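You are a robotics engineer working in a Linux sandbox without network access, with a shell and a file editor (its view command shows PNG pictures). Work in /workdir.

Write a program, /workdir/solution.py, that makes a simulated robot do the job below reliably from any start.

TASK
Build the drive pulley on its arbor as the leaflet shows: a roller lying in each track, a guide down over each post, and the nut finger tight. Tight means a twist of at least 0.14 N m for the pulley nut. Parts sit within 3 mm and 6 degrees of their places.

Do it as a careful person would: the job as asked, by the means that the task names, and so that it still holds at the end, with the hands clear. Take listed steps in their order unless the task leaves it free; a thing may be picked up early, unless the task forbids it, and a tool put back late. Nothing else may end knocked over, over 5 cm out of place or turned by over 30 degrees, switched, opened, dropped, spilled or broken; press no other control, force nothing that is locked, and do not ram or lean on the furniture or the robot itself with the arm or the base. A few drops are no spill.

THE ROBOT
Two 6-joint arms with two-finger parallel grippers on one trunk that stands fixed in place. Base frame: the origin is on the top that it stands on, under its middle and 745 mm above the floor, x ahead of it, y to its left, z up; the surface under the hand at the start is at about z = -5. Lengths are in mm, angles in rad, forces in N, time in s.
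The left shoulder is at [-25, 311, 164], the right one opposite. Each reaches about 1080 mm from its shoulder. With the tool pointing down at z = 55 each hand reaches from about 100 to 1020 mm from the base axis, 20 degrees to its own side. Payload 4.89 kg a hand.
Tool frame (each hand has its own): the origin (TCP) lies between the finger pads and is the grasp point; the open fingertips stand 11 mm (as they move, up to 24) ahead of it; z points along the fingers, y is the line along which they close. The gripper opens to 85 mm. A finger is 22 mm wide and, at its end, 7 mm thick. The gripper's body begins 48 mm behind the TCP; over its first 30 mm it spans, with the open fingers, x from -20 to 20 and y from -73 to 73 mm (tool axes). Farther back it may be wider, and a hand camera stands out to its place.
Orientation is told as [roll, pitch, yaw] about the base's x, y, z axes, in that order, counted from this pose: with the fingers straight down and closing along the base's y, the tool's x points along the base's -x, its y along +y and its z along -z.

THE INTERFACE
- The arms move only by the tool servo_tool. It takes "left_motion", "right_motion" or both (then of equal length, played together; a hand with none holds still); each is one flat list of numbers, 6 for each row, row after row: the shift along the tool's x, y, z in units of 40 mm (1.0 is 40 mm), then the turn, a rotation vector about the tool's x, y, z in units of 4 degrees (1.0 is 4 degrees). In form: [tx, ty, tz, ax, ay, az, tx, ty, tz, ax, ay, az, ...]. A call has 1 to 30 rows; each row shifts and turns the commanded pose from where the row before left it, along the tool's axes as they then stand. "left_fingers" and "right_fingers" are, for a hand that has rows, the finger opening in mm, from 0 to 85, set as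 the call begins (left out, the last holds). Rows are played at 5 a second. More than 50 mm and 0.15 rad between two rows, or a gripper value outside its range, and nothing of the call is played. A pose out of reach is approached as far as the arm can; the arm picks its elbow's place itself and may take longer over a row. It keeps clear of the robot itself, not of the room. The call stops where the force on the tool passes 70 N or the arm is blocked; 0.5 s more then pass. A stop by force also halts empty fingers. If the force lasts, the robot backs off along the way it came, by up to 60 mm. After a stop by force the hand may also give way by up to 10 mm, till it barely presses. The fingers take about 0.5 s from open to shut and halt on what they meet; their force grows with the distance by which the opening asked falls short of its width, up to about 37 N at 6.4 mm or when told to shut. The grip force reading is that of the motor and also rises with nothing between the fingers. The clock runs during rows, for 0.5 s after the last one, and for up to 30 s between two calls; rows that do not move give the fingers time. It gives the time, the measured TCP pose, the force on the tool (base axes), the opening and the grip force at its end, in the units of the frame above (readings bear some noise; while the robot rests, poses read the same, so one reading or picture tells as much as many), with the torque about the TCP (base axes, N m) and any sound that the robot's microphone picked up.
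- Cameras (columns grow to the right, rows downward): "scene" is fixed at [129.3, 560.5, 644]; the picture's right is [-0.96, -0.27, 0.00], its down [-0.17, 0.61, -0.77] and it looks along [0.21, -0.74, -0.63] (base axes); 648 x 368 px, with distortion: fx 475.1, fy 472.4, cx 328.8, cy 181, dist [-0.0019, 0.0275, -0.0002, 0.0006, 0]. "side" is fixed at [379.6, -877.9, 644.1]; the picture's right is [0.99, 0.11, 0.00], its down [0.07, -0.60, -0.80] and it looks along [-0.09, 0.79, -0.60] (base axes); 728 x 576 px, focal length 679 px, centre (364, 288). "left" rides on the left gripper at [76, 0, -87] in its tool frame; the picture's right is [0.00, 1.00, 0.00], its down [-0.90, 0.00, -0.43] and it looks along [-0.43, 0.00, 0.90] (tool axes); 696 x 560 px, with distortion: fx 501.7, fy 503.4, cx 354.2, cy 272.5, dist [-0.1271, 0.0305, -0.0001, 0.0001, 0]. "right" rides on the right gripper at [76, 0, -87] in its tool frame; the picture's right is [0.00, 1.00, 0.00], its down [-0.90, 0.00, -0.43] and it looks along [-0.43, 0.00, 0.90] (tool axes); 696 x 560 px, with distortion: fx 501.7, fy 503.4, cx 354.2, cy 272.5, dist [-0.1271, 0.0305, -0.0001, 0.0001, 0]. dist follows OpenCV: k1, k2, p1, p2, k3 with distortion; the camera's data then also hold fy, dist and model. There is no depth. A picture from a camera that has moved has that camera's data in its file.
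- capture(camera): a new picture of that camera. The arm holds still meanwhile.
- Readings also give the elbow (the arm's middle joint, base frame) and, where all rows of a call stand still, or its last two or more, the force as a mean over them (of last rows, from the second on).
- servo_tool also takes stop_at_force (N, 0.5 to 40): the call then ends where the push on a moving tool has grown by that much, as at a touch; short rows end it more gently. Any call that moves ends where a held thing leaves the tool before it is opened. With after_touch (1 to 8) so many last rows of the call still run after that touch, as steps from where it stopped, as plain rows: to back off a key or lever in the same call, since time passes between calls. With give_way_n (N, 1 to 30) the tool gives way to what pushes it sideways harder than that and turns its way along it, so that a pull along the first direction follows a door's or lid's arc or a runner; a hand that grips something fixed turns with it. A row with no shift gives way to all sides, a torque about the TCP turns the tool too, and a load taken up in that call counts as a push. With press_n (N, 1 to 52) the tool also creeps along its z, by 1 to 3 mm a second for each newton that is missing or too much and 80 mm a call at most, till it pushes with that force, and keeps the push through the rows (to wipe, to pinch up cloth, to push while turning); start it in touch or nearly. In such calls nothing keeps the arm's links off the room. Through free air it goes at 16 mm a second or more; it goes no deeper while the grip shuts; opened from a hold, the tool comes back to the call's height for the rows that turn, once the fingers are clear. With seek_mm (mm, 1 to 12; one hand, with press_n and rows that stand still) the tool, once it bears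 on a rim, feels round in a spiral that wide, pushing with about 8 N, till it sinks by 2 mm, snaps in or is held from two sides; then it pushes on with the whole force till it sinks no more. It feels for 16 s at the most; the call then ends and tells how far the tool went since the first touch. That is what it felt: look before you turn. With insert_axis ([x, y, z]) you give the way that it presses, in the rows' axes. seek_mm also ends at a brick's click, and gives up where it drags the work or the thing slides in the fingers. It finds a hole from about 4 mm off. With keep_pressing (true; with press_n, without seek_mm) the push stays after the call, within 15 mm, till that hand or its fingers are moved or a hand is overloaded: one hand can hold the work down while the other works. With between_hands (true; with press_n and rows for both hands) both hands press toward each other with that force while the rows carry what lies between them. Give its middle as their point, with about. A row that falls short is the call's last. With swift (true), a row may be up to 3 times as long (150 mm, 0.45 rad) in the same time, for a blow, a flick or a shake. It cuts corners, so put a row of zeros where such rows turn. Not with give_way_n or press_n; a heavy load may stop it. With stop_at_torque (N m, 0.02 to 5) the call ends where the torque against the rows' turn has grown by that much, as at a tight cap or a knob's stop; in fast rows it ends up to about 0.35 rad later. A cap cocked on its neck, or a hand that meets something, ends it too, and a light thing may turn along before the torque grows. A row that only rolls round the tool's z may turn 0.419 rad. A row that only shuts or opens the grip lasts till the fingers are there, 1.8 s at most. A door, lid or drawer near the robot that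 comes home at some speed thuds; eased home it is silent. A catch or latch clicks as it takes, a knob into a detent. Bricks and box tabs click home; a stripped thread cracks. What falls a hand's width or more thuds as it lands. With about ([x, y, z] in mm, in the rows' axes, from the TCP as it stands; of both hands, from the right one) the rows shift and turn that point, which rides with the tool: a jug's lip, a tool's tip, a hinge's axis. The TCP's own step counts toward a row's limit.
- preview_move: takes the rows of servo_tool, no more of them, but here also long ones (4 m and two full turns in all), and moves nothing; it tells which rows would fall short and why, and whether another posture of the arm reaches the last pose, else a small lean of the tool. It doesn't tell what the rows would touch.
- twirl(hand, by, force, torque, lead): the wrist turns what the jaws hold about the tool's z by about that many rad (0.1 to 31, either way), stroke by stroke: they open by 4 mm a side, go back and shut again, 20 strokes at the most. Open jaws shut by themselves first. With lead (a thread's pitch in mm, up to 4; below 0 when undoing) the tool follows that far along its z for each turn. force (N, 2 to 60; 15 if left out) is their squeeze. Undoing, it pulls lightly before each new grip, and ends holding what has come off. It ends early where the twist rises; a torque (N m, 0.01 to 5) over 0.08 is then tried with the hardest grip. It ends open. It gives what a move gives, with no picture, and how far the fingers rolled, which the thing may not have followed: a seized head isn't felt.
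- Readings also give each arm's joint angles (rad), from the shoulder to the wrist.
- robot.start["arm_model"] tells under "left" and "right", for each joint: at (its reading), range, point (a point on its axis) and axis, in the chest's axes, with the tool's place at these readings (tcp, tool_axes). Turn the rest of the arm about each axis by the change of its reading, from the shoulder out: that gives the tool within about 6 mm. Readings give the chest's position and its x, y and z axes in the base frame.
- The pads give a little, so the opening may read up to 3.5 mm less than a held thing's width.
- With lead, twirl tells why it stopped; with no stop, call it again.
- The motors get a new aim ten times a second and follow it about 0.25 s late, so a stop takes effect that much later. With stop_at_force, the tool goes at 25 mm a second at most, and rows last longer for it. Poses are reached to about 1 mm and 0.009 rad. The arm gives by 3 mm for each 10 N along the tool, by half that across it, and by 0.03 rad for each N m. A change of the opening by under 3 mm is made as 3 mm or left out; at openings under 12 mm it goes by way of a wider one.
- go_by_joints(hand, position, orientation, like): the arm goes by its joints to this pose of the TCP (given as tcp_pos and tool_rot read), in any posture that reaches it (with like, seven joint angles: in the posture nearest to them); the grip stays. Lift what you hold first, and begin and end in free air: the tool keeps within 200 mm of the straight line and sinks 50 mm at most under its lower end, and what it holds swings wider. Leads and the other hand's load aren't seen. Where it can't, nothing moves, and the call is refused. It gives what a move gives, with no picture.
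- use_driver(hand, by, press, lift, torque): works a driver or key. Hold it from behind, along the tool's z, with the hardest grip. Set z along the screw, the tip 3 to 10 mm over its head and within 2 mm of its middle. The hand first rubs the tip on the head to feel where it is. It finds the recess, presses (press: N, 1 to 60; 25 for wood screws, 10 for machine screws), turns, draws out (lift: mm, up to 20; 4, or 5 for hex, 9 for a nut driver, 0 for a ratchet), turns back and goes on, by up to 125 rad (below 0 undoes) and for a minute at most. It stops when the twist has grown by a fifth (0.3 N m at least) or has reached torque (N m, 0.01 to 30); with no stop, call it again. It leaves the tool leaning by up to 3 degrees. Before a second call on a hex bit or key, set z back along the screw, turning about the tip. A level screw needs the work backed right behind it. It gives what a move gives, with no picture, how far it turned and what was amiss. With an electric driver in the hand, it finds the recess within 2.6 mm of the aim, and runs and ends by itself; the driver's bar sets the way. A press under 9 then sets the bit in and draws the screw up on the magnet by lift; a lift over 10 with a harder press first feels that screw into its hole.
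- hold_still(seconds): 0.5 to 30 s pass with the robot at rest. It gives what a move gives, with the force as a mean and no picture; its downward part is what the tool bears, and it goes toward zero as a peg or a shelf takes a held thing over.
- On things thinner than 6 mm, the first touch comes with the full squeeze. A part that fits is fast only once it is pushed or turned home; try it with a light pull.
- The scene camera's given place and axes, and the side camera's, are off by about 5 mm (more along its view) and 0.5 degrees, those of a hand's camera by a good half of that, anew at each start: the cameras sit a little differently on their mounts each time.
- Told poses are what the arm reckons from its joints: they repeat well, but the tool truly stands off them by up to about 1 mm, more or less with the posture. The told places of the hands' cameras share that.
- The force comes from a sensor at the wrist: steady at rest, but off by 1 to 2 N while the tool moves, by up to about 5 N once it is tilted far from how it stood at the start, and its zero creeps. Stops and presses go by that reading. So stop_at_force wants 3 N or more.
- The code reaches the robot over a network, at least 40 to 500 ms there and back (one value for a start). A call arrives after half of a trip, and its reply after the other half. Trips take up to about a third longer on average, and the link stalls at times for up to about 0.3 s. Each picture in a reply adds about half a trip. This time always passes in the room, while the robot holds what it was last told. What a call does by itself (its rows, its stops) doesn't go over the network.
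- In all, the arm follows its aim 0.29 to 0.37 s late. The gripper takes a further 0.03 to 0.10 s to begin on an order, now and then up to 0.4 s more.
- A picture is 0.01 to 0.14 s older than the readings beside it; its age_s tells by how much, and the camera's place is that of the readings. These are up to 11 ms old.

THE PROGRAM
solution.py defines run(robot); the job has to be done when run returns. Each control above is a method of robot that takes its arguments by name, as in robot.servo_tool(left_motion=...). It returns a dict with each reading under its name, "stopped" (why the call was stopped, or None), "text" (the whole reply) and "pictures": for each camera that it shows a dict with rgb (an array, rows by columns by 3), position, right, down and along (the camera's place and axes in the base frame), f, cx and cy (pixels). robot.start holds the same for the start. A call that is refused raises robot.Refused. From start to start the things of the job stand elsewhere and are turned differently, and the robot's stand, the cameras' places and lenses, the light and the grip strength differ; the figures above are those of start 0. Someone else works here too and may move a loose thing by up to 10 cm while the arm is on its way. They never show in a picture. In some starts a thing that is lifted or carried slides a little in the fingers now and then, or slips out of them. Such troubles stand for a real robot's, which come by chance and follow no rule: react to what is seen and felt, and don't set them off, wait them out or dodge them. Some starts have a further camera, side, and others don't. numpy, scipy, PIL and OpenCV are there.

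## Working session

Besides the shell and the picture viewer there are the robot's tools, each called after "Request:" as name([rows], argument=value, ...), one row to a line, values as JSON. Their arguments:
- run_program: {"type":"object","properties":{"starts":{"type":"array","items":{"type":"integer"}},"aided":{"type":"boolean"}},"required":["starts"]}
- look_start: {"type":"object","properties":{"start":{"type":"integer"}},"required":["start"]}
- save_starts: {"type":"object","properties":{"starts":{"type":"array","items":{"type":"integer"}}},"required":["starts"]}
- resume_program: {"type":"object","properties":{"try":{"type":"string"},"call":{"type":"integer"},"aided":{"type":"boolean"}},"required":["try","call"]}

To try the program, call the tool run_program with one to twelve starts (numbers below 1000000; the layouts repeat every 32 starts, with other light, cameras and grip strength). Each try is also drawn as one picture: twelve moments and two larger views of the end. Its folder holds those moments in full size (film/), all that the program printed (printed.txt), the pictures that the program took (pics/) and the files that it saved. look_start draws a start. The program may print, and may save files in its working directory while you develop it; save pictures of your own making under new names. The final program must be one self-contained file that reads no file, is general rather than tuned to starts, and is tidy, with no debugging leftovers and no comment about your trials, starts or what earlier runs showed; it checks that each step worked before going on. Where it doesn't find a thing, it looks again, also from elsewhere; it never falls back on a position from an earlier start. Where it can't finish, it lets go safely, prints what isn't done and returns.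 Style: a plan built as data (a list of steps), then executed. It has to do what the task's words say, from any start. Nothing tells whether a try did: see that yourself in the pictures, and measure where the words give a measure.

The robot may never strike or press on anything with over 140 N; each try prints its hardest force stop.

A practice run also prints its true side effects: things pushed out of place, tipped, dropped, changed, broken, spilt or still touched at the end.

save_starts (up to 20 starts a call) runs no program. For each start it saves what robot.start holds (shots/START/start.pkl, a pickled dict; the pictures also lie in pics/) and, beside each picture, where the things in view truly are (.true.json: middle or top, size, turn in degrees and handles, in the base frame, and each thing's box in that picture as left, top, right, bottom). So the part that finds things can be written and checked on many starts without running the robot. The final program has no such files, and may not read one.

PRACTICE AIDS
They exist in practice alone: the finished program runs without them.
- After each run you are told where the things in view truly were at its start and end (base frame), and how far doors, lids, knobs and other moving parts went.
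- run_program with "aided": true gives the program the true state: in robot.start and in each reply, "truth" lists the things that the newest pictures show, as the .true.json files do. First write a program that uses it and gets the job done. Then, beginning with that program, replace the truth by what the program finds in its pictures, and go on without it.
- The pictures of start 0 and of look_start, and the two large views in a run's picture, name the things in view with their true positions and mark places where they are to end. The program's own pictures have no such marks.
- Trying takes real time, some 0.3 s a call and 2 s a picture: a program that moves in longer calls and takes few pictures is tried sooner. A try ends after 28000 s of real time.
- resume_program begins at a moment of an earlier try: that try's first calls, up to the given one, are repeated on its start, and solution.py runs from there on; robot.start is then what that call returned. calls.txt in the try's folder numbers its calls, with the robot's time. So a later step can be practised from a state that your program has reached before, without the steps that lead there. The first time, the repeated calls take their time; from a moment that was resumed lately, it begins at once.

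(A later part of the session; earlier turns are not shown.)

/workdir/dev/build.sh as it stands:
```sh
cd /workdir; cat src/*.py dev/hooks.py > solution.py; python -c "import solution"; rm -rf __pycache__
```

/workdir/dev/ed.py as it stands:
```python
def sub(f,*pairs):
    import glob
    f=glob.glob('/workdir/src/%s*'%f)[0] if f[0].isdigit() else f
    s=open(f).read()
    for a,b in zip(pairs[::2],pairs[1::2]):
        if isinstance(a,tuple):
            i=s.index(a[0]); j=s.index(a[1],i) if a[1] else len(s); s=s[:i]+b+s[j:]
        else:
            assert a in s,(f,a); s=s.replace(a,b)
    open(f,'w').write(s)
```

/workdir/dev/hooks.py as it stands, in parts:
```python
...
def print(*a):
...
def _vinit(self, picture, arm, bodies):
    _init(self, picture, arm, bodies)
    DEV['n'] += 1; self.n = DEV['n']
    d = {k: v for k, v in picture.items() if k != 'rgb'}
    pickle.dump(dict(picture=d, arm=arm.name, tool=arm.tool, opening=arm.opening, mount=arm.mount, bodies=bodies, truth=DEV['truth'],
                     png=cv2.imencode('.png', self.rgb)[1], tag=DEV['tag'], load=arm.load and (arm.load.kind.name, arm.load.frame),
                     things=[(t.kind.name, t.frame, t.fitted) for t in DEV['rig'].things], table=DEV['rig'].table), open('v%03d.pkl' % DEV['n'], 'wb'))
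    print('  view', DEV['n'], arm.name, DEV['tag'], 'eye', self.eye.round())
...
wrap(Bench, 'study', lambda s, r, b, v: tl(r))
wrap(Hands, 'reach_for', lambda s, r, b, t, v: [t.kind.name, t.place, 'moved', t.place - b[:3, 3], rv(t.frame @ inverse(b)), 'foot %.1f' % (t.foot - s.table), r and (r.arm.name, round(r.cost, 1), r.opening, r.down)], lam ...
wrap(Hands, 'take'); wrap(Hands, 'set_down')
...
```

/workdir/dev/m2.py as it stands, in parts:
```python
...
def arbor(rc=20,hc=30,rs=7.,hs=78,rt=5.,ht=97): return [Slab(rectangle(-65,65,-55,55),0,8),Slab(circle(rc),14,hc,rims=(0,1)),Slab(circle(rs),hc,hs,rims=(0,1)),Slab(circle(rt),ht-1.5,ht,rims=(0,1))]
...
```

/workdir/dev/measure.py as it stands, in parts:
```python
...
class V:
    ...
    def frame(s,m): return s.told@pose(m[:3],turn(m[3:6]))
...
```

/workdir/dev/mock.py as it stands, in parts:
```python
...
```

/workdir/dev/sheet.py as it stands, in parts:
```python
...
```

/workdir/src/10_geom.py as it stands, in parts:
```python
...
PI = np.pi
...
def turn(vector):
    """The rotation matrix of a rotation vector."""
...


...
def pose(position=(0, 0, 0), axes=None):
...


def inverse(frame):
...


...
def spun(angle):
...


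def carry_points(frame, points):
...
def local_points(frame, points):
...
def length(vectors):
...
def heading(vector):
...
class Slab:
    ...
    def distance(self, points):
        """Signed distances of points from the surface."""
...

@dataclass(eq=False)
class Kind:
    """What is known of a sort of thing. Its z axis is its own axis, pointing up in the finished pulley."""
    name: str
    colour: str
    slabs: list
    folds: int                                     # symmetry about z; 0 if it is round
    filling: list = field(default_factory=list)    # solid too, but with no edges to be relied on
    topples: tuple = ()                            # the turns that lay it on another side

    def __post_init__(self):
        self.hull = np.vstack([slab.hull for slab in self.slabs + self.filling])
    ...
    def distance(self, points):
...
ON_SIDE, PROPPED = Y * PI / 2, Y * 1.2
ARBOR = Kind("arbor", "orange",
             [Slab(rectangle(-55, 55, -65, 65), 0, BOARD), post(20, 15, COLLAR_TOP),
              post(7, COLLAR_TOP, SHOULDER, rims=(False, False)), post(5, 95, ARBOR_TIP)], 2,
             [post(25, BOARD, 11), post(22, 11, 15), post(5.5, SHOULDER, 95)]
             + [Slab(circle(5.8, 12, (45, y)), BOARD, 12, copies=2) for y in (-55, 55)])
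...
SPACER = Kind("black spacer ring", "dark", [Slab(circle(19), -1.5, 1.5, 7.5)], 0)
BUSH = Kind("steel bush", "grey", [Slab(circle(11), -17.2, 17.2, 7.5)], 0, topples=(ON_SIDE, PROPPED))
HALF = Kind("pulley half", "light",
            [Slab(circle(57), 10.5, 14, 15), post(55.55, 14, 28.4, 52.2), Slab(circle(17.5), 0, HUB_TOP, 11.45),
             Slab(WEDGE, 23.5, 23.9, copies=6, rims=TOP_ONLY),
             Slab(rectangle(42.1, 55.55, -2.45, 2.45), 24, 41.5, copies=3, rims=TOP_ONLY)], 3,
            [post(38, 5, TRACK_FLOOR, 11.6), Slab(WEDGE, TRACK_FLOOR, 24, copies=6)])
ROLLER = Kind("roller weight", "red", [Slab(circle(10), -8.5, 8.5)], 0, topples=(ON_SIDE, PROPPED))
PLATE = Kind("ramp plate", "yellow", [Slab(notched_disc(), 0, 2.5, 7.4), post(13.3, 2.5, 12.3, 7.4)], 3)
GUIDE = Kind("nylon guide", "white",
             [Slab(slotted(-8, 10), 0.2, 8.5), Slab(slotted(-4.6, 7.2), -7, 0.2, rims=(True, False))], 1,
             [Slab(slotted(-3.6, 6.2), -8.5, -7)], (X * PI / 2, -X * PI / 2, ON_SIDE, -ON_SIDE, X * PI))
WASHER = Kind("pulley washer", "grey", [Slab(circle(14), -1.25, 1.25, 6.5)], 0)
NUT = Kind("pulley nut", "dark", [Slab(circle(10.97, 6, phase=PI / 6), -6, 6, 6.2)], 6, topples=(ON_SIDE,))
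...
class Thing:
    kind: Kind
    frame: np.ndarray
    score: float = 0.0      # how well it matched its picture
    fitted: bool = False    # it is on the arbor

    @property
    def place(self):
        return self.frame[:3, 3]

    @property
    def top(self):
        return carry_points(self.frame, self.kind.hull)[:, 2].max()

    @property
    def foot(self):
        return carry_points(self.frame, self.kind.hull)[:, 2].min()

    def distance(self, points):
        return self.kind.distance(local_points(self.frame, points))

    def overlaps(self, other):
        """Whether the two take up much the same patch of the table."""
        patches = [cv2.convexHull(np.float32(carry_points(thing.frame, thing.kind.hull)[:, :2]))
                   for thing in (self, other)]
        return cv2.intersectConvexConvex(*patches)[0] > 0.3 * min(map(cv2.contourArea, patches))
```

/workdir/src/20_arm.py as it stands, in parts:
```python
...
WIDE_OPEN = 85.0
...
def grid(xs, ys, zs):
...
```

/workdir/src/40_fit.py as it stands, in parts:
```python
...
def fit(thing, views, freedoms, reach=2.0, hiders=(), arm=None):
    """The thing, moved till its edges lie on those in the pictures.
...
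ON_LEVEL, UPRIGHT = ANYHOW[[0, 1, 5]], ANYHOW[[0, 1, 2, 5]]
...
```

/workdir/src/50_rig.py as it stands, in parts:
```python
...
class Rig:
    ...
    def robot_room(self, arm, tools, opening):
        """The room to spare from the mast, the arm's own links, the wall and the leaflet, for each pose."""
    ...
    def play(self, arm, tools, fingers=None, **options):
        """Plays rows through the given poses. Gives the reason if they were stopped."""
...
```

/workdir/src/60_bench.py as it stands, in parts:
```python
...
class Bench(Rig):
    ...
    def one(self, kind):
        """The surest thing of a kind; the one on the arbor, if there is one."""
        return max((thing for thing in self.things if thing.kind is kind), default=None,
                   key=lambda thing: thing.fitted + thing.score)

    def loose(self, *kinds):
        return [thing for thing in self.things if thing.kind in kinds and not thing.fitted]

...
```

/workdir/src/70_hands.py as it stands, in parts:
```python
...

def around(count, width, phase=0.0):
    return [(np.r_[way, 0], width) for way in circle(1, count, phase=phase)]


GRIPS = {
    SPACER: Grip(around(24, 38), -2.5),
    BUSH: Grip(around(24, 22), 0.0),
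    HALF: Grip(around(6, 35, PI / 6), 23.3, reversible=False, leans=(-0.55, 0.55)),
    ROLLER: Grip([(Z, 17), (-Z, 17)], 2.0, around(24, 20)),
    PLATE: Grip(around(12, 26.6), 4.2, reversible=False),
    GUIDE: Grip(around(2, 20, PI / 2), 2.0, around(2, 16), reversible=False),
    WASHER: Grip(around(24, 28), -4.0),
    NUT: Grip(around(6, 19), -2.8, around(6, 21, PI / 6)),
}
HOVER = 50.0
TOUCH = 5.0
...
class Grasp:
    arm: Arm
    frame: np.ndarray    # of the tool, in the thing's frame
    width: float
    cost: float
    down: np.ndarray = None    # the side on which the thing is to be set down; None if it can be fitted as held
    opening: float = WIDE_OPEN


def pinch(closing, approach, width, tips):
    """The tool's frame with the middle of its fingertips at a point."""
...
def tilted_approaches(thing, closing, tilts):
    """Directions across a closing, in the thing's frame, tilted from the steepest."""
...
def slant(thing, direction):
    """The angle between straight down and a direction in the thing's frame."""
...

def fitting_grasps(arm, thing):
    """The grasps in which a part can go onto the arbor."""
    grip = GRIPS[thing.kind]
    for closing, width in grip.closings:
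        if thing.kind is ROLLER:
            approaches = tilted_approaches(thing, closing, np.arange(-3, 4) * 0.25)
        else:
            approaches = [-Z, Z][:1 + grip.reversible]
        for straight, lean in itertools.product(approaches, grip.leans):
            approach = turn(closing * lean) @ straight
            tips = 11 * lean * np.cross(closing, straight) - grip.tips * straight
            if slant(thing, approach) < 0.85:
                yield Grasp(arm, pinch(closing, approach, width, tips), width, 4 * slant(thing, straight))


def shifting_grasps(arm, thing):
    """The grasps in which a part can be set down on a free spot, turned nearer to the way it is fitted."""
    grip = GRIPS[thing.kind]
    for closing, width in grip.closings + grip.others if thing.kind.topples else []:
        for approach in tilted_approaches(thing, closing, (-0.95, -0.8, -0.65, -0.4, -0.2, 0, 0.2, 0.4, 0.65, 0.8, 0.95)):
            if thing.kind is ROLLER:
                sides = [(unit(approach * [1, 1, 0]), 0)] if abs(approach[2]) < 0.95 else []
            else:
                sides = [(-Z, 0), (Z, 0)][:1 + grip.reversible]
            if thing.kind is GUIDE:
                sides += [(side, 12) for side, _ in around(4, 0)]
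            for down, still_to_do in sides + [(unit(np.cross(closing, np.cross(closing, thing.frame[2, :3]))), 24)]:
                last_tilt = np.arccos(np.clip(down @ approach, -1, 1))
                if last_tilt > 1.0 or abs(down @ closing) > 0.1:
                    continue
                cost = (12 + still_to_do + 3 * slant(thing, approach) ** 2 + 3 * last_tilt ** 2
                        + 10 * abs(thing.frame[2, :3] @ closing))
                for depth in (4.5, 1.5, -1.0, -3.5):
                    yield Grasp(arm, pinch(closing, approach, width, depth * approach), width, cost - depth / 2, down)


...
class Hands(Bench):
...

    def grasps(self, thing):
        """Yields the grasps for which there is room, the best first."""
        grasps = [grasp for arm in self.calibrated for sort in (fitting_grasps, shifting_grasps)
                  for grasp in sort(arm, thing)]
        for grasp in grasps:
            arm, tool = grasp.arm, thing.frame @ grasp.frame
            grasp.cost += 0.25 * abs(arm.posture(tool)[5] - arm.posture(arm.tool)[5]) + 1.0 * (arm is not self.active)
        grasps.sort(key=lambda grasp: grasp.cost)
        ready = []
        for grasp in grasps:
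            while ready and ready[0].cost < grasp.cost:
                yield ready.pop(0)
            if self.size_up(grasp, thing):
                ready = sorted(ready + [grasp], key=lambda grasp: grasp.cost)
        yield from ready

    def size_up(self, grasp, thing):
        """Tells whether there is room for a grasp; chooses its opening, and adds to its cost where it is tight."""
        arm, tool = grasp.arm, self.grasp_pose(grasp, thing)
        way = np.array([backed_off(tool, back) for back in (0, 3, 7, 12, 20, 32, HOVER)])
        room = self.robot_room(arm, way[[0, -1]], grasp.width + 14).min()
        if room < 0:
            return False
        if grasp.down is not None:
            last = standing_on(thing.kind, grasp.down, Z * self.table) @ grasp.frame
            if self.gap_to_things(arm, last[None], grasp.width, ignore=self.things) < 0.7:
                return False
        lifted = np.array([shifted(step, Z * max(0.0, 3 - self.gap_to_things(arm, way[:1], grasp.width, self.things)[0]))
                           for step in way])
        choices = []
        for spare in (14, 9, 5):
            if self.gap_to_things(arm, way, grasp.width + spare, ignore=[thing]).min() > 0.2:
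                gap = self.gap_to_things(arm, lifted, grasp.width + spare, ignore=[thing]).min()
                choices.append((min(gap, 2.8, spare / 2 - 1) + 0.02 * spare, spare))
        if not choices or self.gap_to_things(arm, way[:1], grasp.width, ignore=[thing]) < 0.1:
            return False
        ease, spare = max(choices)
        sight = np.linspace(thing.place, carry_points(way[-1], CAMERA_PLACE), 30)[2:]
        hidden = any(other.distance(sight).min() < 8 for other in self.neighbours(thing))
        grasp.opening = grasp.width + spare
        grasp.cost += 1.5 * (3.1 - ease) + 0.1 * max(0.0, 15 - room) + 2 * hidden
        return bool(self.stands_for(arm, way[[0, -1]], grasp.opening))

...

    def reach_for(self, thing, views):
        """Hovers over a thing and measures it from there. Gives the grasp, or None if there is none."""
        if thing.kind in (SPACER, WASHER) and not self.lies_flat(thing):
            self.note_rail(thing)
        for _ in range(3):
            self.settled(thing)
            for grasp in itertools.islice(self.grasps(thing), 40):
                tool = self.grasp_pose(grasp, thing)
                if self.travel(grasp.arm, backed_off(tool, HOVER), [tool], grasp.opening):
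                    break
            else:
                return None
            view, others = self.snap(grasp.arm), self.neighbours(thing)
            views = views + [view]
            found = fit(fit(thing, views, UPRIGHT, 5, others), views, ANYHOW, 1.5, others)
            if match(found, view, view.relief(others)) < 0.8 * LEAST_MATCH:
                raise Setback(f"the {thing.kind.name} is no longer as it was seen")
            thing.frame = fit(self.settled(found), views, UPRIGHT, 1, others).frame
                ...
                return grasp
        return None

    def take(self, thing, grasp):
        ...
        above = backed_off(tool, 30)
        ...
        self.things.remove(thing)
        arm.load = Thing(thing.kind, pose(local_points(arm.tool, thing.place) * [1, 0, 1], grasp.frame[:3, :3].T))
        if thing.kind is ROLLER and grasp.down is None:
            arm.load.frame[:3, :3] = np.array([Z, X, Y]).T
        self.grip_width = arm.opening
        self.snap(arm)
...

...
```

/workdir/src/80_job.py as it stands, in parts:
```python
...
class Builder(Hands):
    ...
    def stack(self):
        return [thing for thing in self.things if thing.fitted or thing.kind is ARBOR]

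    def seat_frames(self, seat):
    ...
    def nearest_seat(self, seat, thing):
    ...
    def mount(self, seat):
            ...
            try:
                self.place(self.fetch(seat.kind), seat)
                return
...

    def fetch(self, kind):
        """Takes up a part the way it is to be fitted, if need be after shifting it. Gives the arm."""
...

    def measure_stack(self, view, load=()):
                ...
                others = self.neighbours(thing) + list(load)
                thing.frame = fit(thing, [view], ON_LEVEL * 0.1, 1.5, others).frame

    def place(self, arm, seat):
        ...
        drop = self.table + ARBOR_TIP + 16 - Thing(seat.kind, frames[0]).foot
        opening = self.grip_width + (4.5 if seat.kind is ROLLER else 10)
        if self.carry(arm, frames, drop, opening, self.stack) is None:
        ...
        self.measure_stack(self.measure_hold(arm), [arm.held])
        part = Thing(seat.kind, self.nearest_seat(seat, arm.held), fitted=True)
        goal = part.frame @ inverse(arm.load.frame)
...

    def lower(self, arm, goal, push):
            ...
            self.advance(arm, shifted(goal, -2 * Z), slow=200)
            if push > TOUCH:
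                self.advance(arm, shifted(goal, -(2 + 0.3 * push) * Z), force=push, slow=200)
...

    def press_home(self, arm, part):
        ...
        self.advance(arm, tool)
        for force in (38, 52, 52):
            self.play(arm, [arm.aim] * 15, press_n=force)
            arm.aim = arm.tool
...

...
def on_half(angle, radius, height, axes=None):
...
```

View /tmp/a.png

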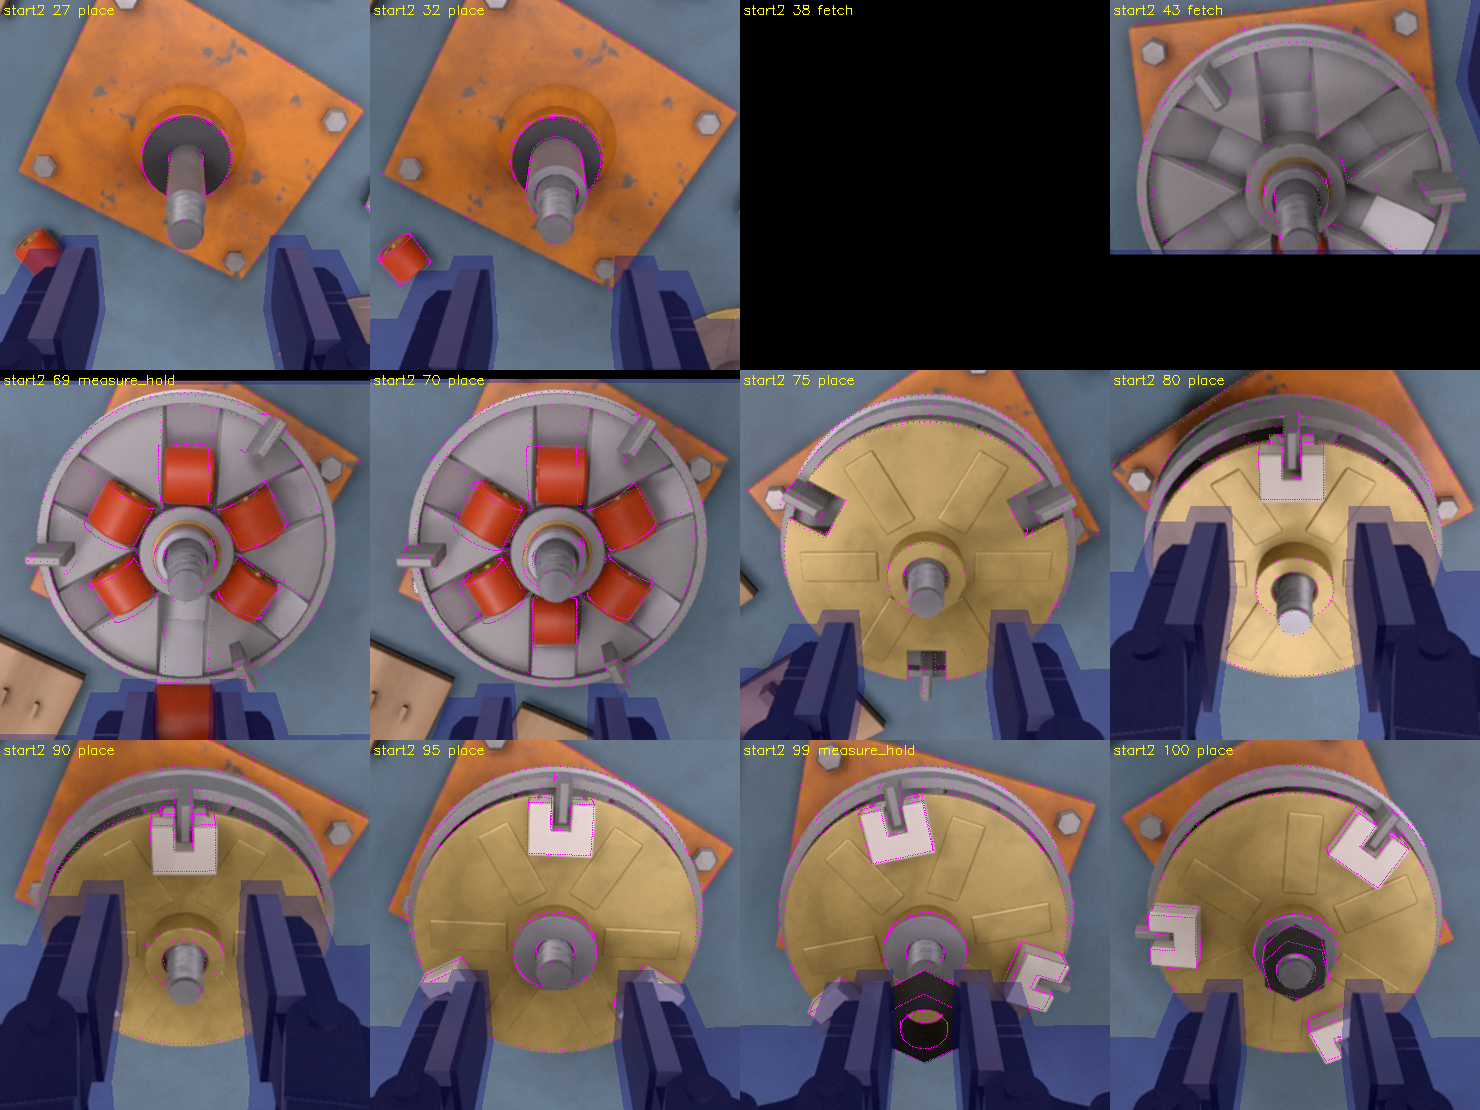

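```bash
cd /workdir/dev; mkdir -p ../bak; cat ../src/*.py > ../bak/v1.py; cat > e4.py <<'E'
from data import *
half=Thing(HALF,pose(33.3*Z)); arb=Thing(ARBOR,pose()); bush=Thing(BUSH,pose(50.5*Z))
def rol(k,r): return Thing(ROLLER,half.frame@on_half((k+.5)*PI/3,r,23.5,turn(Z*PI/2)@turn(ON_SIDE)))
nb=[rol(k,r) for k in(-1,1) for r in (27.5,29.5)]
c=rol(0,28.6).place; rad=turn(Z*PI/6)@X; tan=np.cross(Z,rad)
face=np.array([p for p in grid(np.arange(-10,10.1,.5),np.arange(-10,10.1,.5),[0]) if length(p)<9.3])
def pts(o):
    f=np.vstack([grid(np.linspace(-11,11,23),[0,3.5,7],[0]),grid([-11,-5,0,5,11],[0,7],-np.arange(30)),grid([-5,0,5],[10,13.5],-np.arange(8,40))])+[0,o/2,24]
    return np.vstack([f,f*[1,-1,1]])
for lean in (-.6,-.45,-.3,-.15,0,.3,.6,.8):
  R=[]
  for dx in np.arange(-10,11,1):
    for dz in (-4,-2,0,2,3):
        ap=-(Z*np.cos(lean)+rad*np.sin(lean)); side=rad*np.cos(lean)-Z*np.sin(lean)
        T=pinch(tan,ap,17,c+dx*side-dz*ap); P=carry_points(T,pts(21))
        g=[half.distance(P).min(),min(t.distance(P).min() for t in nb),min(arb.distance(P).min(),bush.distance(P).min())]
        ov=((abs(face[:,0]-dx)<11)&(face[:,1]>dz)).mean()
        if ov>.28: R.append((round(min(g),1),round(ov,2),dx,dz,np.round(g,1)))
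  R.sort(key=lambda r:(-r[0],-r[1])); print(lean,*[(float(r[0]),float(r[1]),int(r[2]),r[3],r[4]) for r in R[:3]])
E
python e4.py
```

```text
-0.6 (-1.6, 0.3, 9, 0, array([-1.6, -0.1,  8. ])) (-1.9, 0.29, 6, 2, array([-1.7, -1.9,  5.5])) (-2.2, 0.33, 8, 0, array([-2.2, -0.5,  7.4]))
-0.45 (-0.9, 0.29, 6, 2, array([-0.9, -0.8,  8.6])) (-1.3, 0.31, 5, 2, array([-1.3, -1.3,  7.8])) (-1.4, 0.3, 9, 0, array([-1.4,  1.4, 10.8]))
-0.3 (-0.1, 0.29, 6, 2, array([-0.1,  0.4, 11. ])) (-0.3, 0.31, 5, 2, array([-0.3, -0.3, 10.2])) (-1.0, 0.33, 4, 2, array([-0.6, -1. ,  9.3]))
-0.15 (0.1, 0.33, 4, 2, array([ 0.3,  0.1, 11.3])) (0.0, 0.31, 5, 2, array([ 0. ,  1. , 12.1])) (-0.6, 0.34, 3, 2, array([ 0.3, -0.6, 10.3]))
0 (0.0, 0.34, 3, 2, array([ 0. ,  0.6, 12. ])) (-0.3, 0.35, 2, 2, array([ 0.7, -0.3, 11.1])) (-0.3, 0.28, 2, 3, array([ 0.7, -0.3, 11.1]))
0.3 (-1.0, 0.28, 0, 3, array([-1. , -0.8, 10.6])) (-1.6, 0.28, -1, 3, array([-1. , -1.6,  9.7])) (-1.6, 0.28, 1, 3, array([-1.6,  0. , 11.4]))
0.6 (-1.7, 0.29, -6, 2, array([-1.7, -0.5,  7.7])) (-1.8, 0.3, -9, 0, array([-1.6, -1.8,  5. ])) (-2.2, 0.33, -8, 0, array([-2.2, -1.8,  5.6]))
0.8 (-1.9, 0.3, -9, 0, array([-1.9, -0.3,  7.8])) (-2.6, 0.34, -10, -2, array([-2.6, -1.4,  6. ])) (-2.6, 0.33, -8, 0, array([-2.6, -0.3,  8. ]))
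```

```bash
cd /workdir/dev && python - <<'E'
from ed import sub
sub('10','''    fitted: bool = False    # it is on the arbor
''','''    seat: object = None     # where it has been fitted
''')
sub('60','thing.fitted + thing.score','bool(thing.seat) + thing.score','not thing.fitted','not thing.seat')
sub('70',('@dataclass\nclass Grip','def around'),'''@dataclass
class Grip:
    """How the fingers take a kind of part, in its own frame."""
    closings: list       # (direction, width) in which it is held to be fitted
    tips: np.ndarray     # where the middle between the fingertips is then
    others: list = field(default_factory=list)    # further closings, good for moving it on the table
    reversible: bool = True
    leans: tuple = (0.0,)    # leaning lets a corner of each finger dip into a gap


''',('GRIPS = {','HOVER ='),'''GRIPS = {
    SPACER: Grip(around(24, 38), -2.5 * Z),
    BUSH: Grip(around(24, 22), 0 * Z),
    HALF: Grip(around(6, 35, PI / 6), 23.3 * Z, reversible=False, leans=(-0.55, 0.55)),
    ROLLER: Grip([(Z, 17), (-Z, 17)], -2 * X - 3.2 * Y, around(24, 20)),
    PLATE: Grip(around(12, 26.6), 4.2 * Z, reversible=False),
    GUIDE: Grip(around(2, 20, PI / 2), 2 * Z, around(2, 16), reversible=False),
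    WASHER: Grip(around(24, 28), -4 * Z),
    NUT: Grip(around(6, 19), -2.8 * Z, around(6, 21, PI / 6)),
}
''','''    opening: float = WIDE_OPEN
''','''    hold: np.ndarray = None    # the thing's frame in the tool's, once its symmetry has been made use of
    opening: float = WIDE_OPEN
''',('def fitting_grasps','def shifting_grasps'),'''def fitting_grasps(arm, thing):
    """The grasps in which a part can go onto the arbor."""
    grip = GRIPS[thing.kind]
    straight, guises = -Z, [pose(), pose(axes=turn(PI * X))][:1 + grip.reversible]
    if thing.kind is ROLLER:
        rolls = [spun(heading(way)) for way in tilted_approaches(thing, Z, np.arange(-3, 4) * 0.25)]
        straight, guises = X, [roll @ guise for roll in rolls for guise in guises]
    for guise, (closing, width), lean in itertools.product(guises, grip.closings, grip.leans):
        tool = pinch(closing, turn(closing * lean) @ straight, width, grip.tips + 11 * lean * np.cross(closing, straight))
        if slant(thing, (guise @ tool)[:3, 2]) < 0.85:
            yield Grasp(arm, guise @ tool, width, 4 * slant(thing, guise[:3, :3] @ straight), hold=inverse(tool))


''','''                    yield Grasp(arm, pinch(closing, approach, width, depth * approach), width, cost - depth / 2, down)
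''','''                    tool = pinch(closing, approach, width, depth * approach)
                    yield Grasp(arm, tool, width, cost - depth / 2, down, inverse(tool))
''','''    def grasps(self, thing):
        """Yields the grasps for which there is room, the best first."""''','''    def grasps(self, thing, goals):
        """Yields the grasps for which there is room, here and in one of the thing's goals, the best first."""''',
'''            if self.size_up(grasp, thing):
                ready''','''            if self.leads_to(grasp, goals) and self.size_up(grasp, thing):
                ready''','''    def size_up(''','''    def leads_to(self, grasp, goals):
        tools = np.array(goals[::1 + len(goals) // 12]) @ inverse(grasp.hold)
        rooms = [self.robot_room(grasp.arm, tools @ spun(slack), grasp.width + 10) for slack in (-0.12, 0.12)]
        return grasp.down is not None or np.minimum(*rooms).max() > 5

    def size_up(''','def reach_for(self, thing, views):','def reach_for(self, thing, views, goals):','self.grasps(thing)','self.grasps(thing, goals)',
('        arm.load = Thing(thing.kind, pose(local','        self.grip_width ='),'''        arm.load = Thing(thing.kind, pose(local_points(arm.tool, thing.place) * [1, 0, 1], grasp.hold[:3, :3]))
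''')
sub('80','thing.fitted','thing.seat','self.fetch(seat.kind)','self.fetch(seat.kind, self.seat_frames(seat))','def fetch(self, kind):','def fetch(self, kind, goals):','[view])\n                if grasp','[view], goals)\n                if grasp',
'''                thing.frame = fit(thing, [view], ON_LEVEL * 0.1, 1.5, others).frame
''','''                for reach in (1.5,) if thing.kind is ARBOR else (4, 1.2):
                    thing.frame = fit(thing, [view], ON_LEVEL * [0.1, 0.1, 0, 0, 0, 0.1 * reach], reach, others).frame
            else:
                thing.frame = self.nearest_seat(thing.seat, thing)
''','fitted=True','seat=seat','4.5 if seat','2.8 if seat','if push > TOUCH:','if push > TOUCH and arm.tool[2, 3] > goal[2, 3] + 0.3:',
'''(38, 52, 52):
            self.play(arm, [arm.aim] * 15,''','''(38, 52, 52):
            self.play(arm, [arm.aim] * 28,''')
sub('hooks.py','t.fitted','bool(t.seat)','lambda s, r, b, t, v:','lambda s, r, b, t, v, g:','lambda s, t, v: t.frame','lambda s, t, v, g: t.frame')
E
sh build.sh
```

```text
(no output)
```

Request:
run_program(starts=[0,3,4,5,6,7], aided=true)

```text
start 0: the program ran to its end; ended at 208 s after 127 calls; force stops 0; side effects: none; picture: runs/023_start0/film.png
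truly, at the start (base frame, mm): black spacer ring middle [381.0, -259.0, 15.0], turned -104.0 degrees; steel bush middle [321.0, -115.0, 21.0], turned 70.0 degrees; pulley half middle [183.0, 100.0, 17.0], turned -95.0 degrees; ramp plate middle [337.0, 93.0, 2.0], turned -11.0 degrees; pulley washer middle [369.0, -308.0, 15.0], turned -104.0 degrees; roller weight middle [228.0, 0.0, 5.0], turned 62.0 degrees; roller weight middle [232.0, -102.0, 13.0], turned -179.0 degrees; roller weight middle [93.0, -258.0, 5.0], turned 122.0 degrees; roller weight middle [193.0, -95.0, 5.0], turned -61.0 degrees; roller weight middle [414.0, -107.0, 5.0], turned -114.0 degrees; roller weight middle [220.0, -317.0, 13.0], turned -74.0 degrees; nylon guide middle [187.0, -460.0, 4.0], turned -87.0 degrees; nylon guide middle [105.0, -157.0, 4.0], turned -171.0 degrees; nylon guide middle [90.0, 33.0, 4.0], turned 95.0 degrees; pulley nut middle [126.0, -76.0, 1.0], turned -170.0 degrees; leaflet middle [582.0, -225.0, 128.0], turned -109.0 degrees
truly, at the end (base frame, mm): black spacer ring middle [281.0, -120.0, 27.0], turned 164.0 degrees; steel bush middle [321.0, -115.0, 21.0], turned 70.0 degrees; pulley half middle [183.0, 100.0, 17.0], turned -95.0 degrees; ramp plate middle [337.0, 93.0, 2.0], turned -11.0 degrees; pulley washer middle [369.0, -308.0, 15.0], turned -104.0 degrees; roller weight middle [228.0, 0.0, 5.0], turned 62.0 degrees; roller weight middle [232.0, -102.0, 13.0], turned -179.0 degrees; roller weight middle [93.0, -258.0, 5.0], turned 122.0 degrees; roller weight middle [193.0, -95.0, 5.0], turned -61.0 degrees; roller weight middle [414.0, -107.0, 5.0], turned -114.0 degrees; roller weight middle [220.0, -317.0, 13.0], turned -74.0 degrees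; nylon guide middle [187.0, -460.0, 4.0], turned -87.0 degrees; nylon guide middle [105.0, -157.0, 4.0], turned -171.0 degrees; nylon guide middle [90.0, 33.0, 4.0], turned 95.0 degrees; pulley nut middle [126.0, -76.0, 1.0], turned -170.0 degrees; ring board middle [367.0, -317.0, 4.0], turned -104.0 degrees
! #97 v28 reach_for: the steel bush is no longer as it was seen
! #103 v30 reach_for: the steel bush is no longer as it was seen
! #109 v32 reach_for: the steel bush is no longer as it was seen
! #115 v34 reach_for: the steel bush is no longer as it was seen
! #121 v36 reach_for: the steel bush is no longer as it was seen
! #127 v38 reach_for: the steel bush is no longer as it was seen
Could not put the bush on the spacer ring: the steel bush is no longer as it was seen.
cpu 43 views 38 calls 127

start 3: the program ran to its end; ended at 2858 s after 1065 calls; force stops 0; side effects: none; picture: runs/023_start3/film.png
truly, at the start (base frame, mm): black spacer ring middle [410.0, -218.0, 19.0], turned -52.0 degrees; steel bush middle [344.0, -87.0, 17.0], turned -35.0 degrees; pulley half middle [84.0, -93.0, 21.0], turned -45.0 degrees; ramp plate middle [252.0, 130.0, 6.0], turned -118.0 degrees; pulley washer middle [440.0, -257.0, 19.0], turned -52.0 degrees; roller weight middle [215.0, -13.0, 9.0], turned 24.0 degrees; roller weight middle [270.0, -177.0, 17.0], turned -146.0 degrees; roller weight middle [100.0, -233.0, 9.0], turned -107.0 degrees; roller weight middle [281.0, -1.0, 9.0], turned 25.0 degrees; roller weight middle [445.0, -114.0, 9.0], turned -134.0 degrees; nylon guide middle [164.0, -205.0, 8.0], turned -88.0 degrees; nylon guide middle [379.0, -112.0, 8.0], turned 21.0 degrees; nylon guide middle [413.0, -427.0, 8.0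], turned 67.0 degrees; pulley nut middle [170.0, 65.0, 5.0], turned 60.0 degrees; leaflet middle [550.0, -21.0, 132.0], turned -52.0 degrees; ring board middle [446.0, -265.0, 8.0], turned -52.0 degrees
truly, at the end (base frame, mm): black spacer ring middle [256.0, -149.0, 31.0], turned -86.0 degrees; steel bush middle [256.0, -149.0, 50.0], turned -45.0 degrees; pulley half middle [256.0, -149.0, 54.0], turned 83.0 degrees; ramp plate middle [252.0, 130.0, 6.0], turned -118.0 degrees; pulley washer middle [440.0, -257.0, 19.0], turned -52.0 degrees; roller weight middle [259.0, -121.0, 55.0], turned -6.0 degrees; roller weight middle [278.0, -165.0, 56.0], turned -126.0 degrees; roller weight middle [270.0, -177.0, 17.0], turned -146.0 degrees; roller weight middle [281.0, -137.0, 55.0], turned -67.0 degrees; roller weight middle [233.0, -133.0, 55.0], turned 54.0 degrees; roller weight middle [253.0, -176.0, 56.0], turned 174.0 degrees; nylon guide middle [164.0, -205.0, 8.0], turned -88.0 degrees; nylon guide middle [379.0, -112.0, 8.0], turned 21.0 degrees; nylon guide middle [413.0, -427.0, 8.0], turned 67.0 degrees; pulley nut middle [170.0, 65.0, 5.0], turned 60.0 degrees
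! #225 v51 fetch: stopped in row 7 (left hand): the arm was blocked (arm near the other arm); the commanded 
! #292 v60 place: the roller weight would not go down
! #450 v95 fetch: no roller weight was found within reach
! #573 v124 fetch: no roller weight was found within reach
! #696 v153 fetch: no roller weight was found within reach
! #816 v182 fetch: no roller weight was found within reach
! #938 v211 fetch: no roller weight was found within reach
! #1065 v240 fetch: no roller weight was found within reach
Could not lay a roller in track 6: no roller weight was found within reach.
cpu 1820 views 240 calls 1065

start 4: the program ran to its end; ended at 475 s after 224 calls; force stops 0; side effects: none; picture: runs/023_start4/film.png
truly, at the start (base frame, mm): black spacer ring middle [467.0, -152.0, 11.0], turned -76.0 degrees; steel bush middle [504.0, 20.0, 9.0], turned 120.0 degrees; pulley half middle [145.0, 226.0, 13.0], turned -21.0 degrees; ramp plate middle [330.0, 164.0, -2.0], turned -121.0 degrees; pulley washer middle [479.0, -201.0, 11.0], turned -76.0 degrees; roller weight middle [497.0, -427.0, 1.0], turned 28.0 degrees; roller weight middle [343.0, -101.0, 9.0], turned 69.0 degrees; roller weight middle [568.0, -282.0, 1.0], turned -64.0 degrees; roller weight middle [499.0, -39.0, 1.0], turned -164.0 degrees; roller weight middle [248.0, -65.0, 1.0], turned 75.0 degrees; roller weight middle [395.0, -396.0, 2.0], turned 38.0 degrees; nylon guide middle [253.0, 38.0, 0.0], turned 81.0 degrees; nylon guide middle [389.0, 61.0, 0.0], turned 165.0 degrees; nylon guide middle [245.0, -352.0, 0.0], turned 29.0 degrees; pulley nut middle [445.0, 117.0, -2.0], turned -89.0 degrees; ring board middle [481.0, -211.0, 1.0], turned -76.0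 degrees
truly, at the end (base frame, mm): black spacer ring middle [386.0, -52.0, 23.0], turned -143.0 degrees; steel bush middle [386.0, -52.0, 42.0], turned 104.0 degrees; pulley half middle [386.0, -52.0, 46.0], turned -62.0 degrees; ramp plate middle [330.0, 164.0, -2.0], turned -121.0 degrees; pulley washer middle [479.0, -201.0, 11.0], turned -76.0 degrees; roller weight middle [497.0, -427.0, 1.0], turned 28.0 degrees; roller weight middle [343.0, -101.0, 9.0], turned 69.0 degrees; roller weight middle [568.0, -282.0, 1.0], turned -64.0 degrees; roller weight middle [499.0, -39.0, 1.0], turned -164.0 degrees; roller weight middle [248.0, -65.0, 1.0], turned 75.0 degrees; roller weight middle [395.0, -396.0, 2.0], turned 38.0 degrees; nylon guide middle [253.0, 38.0, 0.0], turned 81.0 degrees; nylon guide middle [389.0, 61.0, 0.0], turned 165.0 degrees; nylon guide middle [245.0, -352.0, 0.0], turned 29.0 degrees; pulley nut middle [445.0, 117.0, -2.0], turned -89.0 degrees; roller board middle [346.0, -284.0, -3.0], turned -86.0 degrees
! #103 v26 place: the black spacer ring would not go down
! #194 v45 reach_for: the roller weight is no longer as it was seen
! #200 v47 reach_for: the roller weight is no longer as it was seen
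! #206 v49 reach_for: the roller weight is no longer as it was seen
! #212 v51 reach_for: the roller weight is no longer as it was seen
! #218 v53 reach_for: the roller weight is no longer as it was seen
! #224 v55 reach_for: the roller weight is no longer as it was seen
Could not lay a roller in track 1: the roller weight is no longer as it was seen.
cpu 122 views 55 calls 224

start 5: the program ran to its end; ended at 2771 s after 1166 calls; force stops 0; side effects: none; picture: runs/023_start5/film.png
truly, at the start (base frame, mm): black spacer ring middle [406.0, -114.0, 18.0], turned -75.0 degrees; steel bush middle [479.0, -40.0, 16.0], turned 144.0 degrees; pulley half middle [113.0, 84.0, 20.0], turned 14.0 degrees; ramp plate middle [325.0, 205.0, 5.0], turned 173.0 degrees; pulley washer middle [419.0, -163.0, 18.0], turned -75.0 degrees; roller weight middle [136.0, -60.0, 8.0], turned -147.0 degrees; roller weight middle [370.0, -295.0, 8.0], turned 21.0 degrees; roller weight middle [542.0, -120.0, 8.0], turned 140.0 degrees; roller weight middle [228.0, 43.0, 8.0], turned 50.0 degrees; roller weight middle [379.0, 18.0, 16.0], turned 48.0 degrees; roller weight middle [225.0, -72.0, 8.0], turned -35.0 degrees; nylon guide middle [234.0, -10.0, 7.0], turned 111.0 degrees; nylon guide middle [490.0, 67.0, 7.0], turned -71.0 degrees; nylon guide middle [326.0, 110.0, 7.0], turned 100.0 degrees; pulley nut middle [430.0, 19.0, 4.0], turned -162.0 degrees; leaflet middle [653.0, 36.0, 131.0], turned -82.0 degrees
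truly, at the end (base frame, mm): black spacer ring middle [337.0, 9.0, 30.0], turned 162.0 degrees; steel bush middle [337.0, 9.0, 49.0], turned 155.0 degrees; pulley half middle [337.0, 9.0, 53.0], turned 13.0 degrees; ramp plate middle [325.0, 205.0, 5.0], turned 173.0 degrees; pulley washer middle [419.0, -163.0, 18.0], turned -75.0 degrees; roller weight middle [311.0, 3.0, 55.0], turned 104.0 degrees; roller weight middle [346.0, 36.0, 54.0], turned 163.0 degrees; roller weight middle [356.0, -11.0, 54.0], turned -138.0 degrees; roller weight middle [318.0, 29.0, 54.0], turned 44.0 degrees; roller weight middle [379.0, 18.0, 16.0], turned 48.0 degrees; roller weight middle [330.0, -17.0, 54.0], turned -16.0 degrees; nylon guide middle [234.0, -10.0, 7.0], turned 111.0 degrees; nylon guide middle [490.0, 67.0, 7.0], turned -71.0 degrees; nylon guide middle [326.0, 110.0, 7.0], turned 100.0 degrees; pulley nut middle [430.0, 19.0, 4.0], turned -162.0 degrees
! #177 v41 place: the roller weight would not go down
! #241 v51 place: the roller weight would not go down
! #278 v56 place: the roller weight would not go down
! #315 v61 place: the roller weight would not go down
! #360 v70 place: stopped in row 5 (right hand): the held thing left the tool; the commanded pose is now the
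! #560 v118 fetch: no roller weight was found within reach
! #690 v150 fetch: no roller weight was found within reach
! #809 v182 fetch: no roller weight was found within reach
! #928 v214 fetch: no roller weight was found within reach
! #1047 v246 fetch: no roller weight was found within reach
! #1166 v278 fetch: no roller weight was found within reach
Could not lay a roller in track 6: no roller weight was found within reach.
cpu 654 views 278 calls 1166

start 6: the program ran to its end; ended at 1433 s after 672 calls; force stops 0; side effects: va roller2 on the floor; va roller4 on the floor; va roller5 on the floor; picture: runs/023_start6/film.png
truly, at the start (base frame, mm): black spacer ring middle [433.0, -190.0, 12.0], turned -78.0 degrees; steel bush middle [495.0, 54.0, 10.0], turned -17.0 degrees; pulley half middle [189.0, 6.0, 14.0], turned 101.0 degrees; ramp plate middle [273.0, 256.0, -1.0], turned 38.0 degrees; pulley washer middle [443.0, -239.0, 12.0], turned -78.0 degrees; roller weight middle [265.0, 90.0, 3.0], turned -100.0 degrees; roller weight middle [414.0, 15.0, 3.0], turned 39.0 degrees; roller weight middle [552.0, -227.0, 3.0], turned 172.0 degrees; roller weight middle [270.0, -327.0, 11.0], turned 79.0 degrees; roller weight middle [103.0, -175.0, 3.0], turned 4.0 degrees; roller weight middle [463.0, 6.0, 3.0], turned -61.0 degrees; nylon guide middle [164.0, -246.0, 1.0], turned 21.0 degrees; nylon guide middle [372.0, 131.0, 1.0], turned 10.0 degrees; nylon guide middle [471.0, -86.0, 1.0], turned -163.0 degrees; pulley nut middle [317.0, 46.0, -1.0], turned 88.0 degrees; leaflet middle [634.0, 67.0, 126.0], turned -75.0 degrees
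truly, at the end (base frame, mm): black spacer ring middle [334.0, -62.0, 24.0], turned -99.0 degrees; steel bush middle [317.0, 33.0, 12.0], turned -11.0 degrees; pulley half middle [317.0, 33.0, 16.0], turned 72.0 degrees; ramp plate middle [334.0, -62.0, 33.0], turned -48.0 degrees; pulley washer middle [334.0, -62.0, 72.0], turned -58.0 degrees; roller weight middle [309.0, 9.0, 23.0], turned 72.0 degrees; roller weight middle [375.0, -196.0, 3.0], turned 99.0 degrees; roller weight middle [-231.0, 100.0, -739.0], turned -61.0 degrees; roller weight middle [270.0, -327.0, 11.0], turned 79.0 degrees; roller weight middle [-279.0, 507.0, -739.0], turned -39.0 degrees; roller weight middle [-406.0, 1208.0, -737.0], turned 107.0 degrees; nylon guide middle [374.0, -75.0, 29.0], turned -18.0 degrees; nylon guide middle [313.0, -161.0, 1.0], turned -82.0 degrees; nylon guide middle [291.0, -39.0, 39.0], turned 106.0 degrees; pulley nut middle [334.0, -62.0, 79.0], turned 80.0 degrees; ring board middle [446.0, -248.0, 2.0], turned -78.0 degrees
! #88 v25 place: stopped in row 5 (right hand): the held thing left the tool; the commanded pose is now the
! #145 v36 place: the steel bush would not go down
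! #179 v44 reach_for: the pulley half is no longer as it was seen
! #194 v48 take: stopped in row 4 (right hand): the held thing left the tool; the commanded pose is now the
! #253 v57 place: the roller weight would not go down
! #339 v72 place: the roller weight would not go down
! #375 v77 place: the roller weight would not go down
The pulley is built.
cpu 97 views 145 calls 672

start 7: the program ran to its end; ended at 19 s after 15 calls; force stops 0; side effects: none; picture: runs/023_start7/film.png
truly, at the start (base frame, mm): black spacer ring middle [475.0, -221.0, 19.0], turned -82.0 degrees; steel bush middle [209.0, -131.0, 16.0], turned -44.0 degrees; pulley half middle [188.0, 11.0, 21.0], turned 142.0 degrees; ramp plate middle [549.0, 224.0, 5.0], turned 53.0 degrees; pulley washer middle [482.0, -271.0, 18.0], turned -82.0 degrees; roller weight middle [324.0, -137.0, 9.0], turned 101.0 degrees; roller weight middle [506.0, -118.0, 9.0], turned 9.0 degrees; roller weight middle [555.0, -300.0, 9.0], turned 48.0 degrees; roller weight middle [557.0, -229.0, 9.0], turned 85.0 degrees; roller weight middle [525.0, -30.0, 9.0], turned 125.0 degrees; roller weight middle [445.0, -78.0, 17.0], turned 164.0 degrees; nylon guide middle [232.0, -210.0, 8.0], turned 7.0 degrees; nylon guide middle [575.0, -193.0, 8.0], turned 100.0 degrees; nylon guide middle [316.0, -57.0, 8.0], turned -117.0 degrees; pulley nut middle [434.0, 71.0, 5.0], turned -107.0 degrees; ring board middle [483.0, -281.0, 8.0], turned -82.0 degrees
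truly, at the end (base frame, mm): black spacer ring middle [475.0, -221.0, 19.0], turned -82.0 degrees; steel bush middle [209.0, -131.0, 16.0], turned -44.0 degrees; pulley half middle [188.0, 11.0, 21.0], turned 142.0 degrees; ramp plate middle [549.0, 224.0, 5.0], turned 53.0 degrees; pulley washer middle [482.0, -271.0, 18.0], turned -82.0 degrees; roller weight middle [324.0, -137.0, 9.0], turned 101.0 degrees; roller weight middle [506.0, -118.0, 9.0], turned 9.0 degrees; roller weight middle [555.0, -300.0, 9.0], turned 48.0 degrees; roller weight middle [557.0, -229.0, 9.0], turned 85.0 degrees; roller weight middle [525.0, -30.0, 9.0], turned 125.0 degrees; roller weight middle [445.0, -78.0, 17.0], turned 164.0 degrees; nylon guide middle [232.0, -210.0, 8.0], turned 7.0 degrees; nylon guide middle [575.0, -193.0, 8.0], turned 100.0 degrees; nylon guide middle [316.0, -57.0, 8.0], turned -117.0 degrees; pulley nut middle [434.0, 71.0, 5.0], turned -107.0 degrees; leaflet middle [723.0, -90.0, 132.0], turned -77.0 degrees
! #15 v5 calibrate: the hand cameras could not be calibrated on the arbor
Could not calibrate the hand cameras: the hand cameras could not be calibrated on the arbor.
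cpu 89 views 5 calls 15
```

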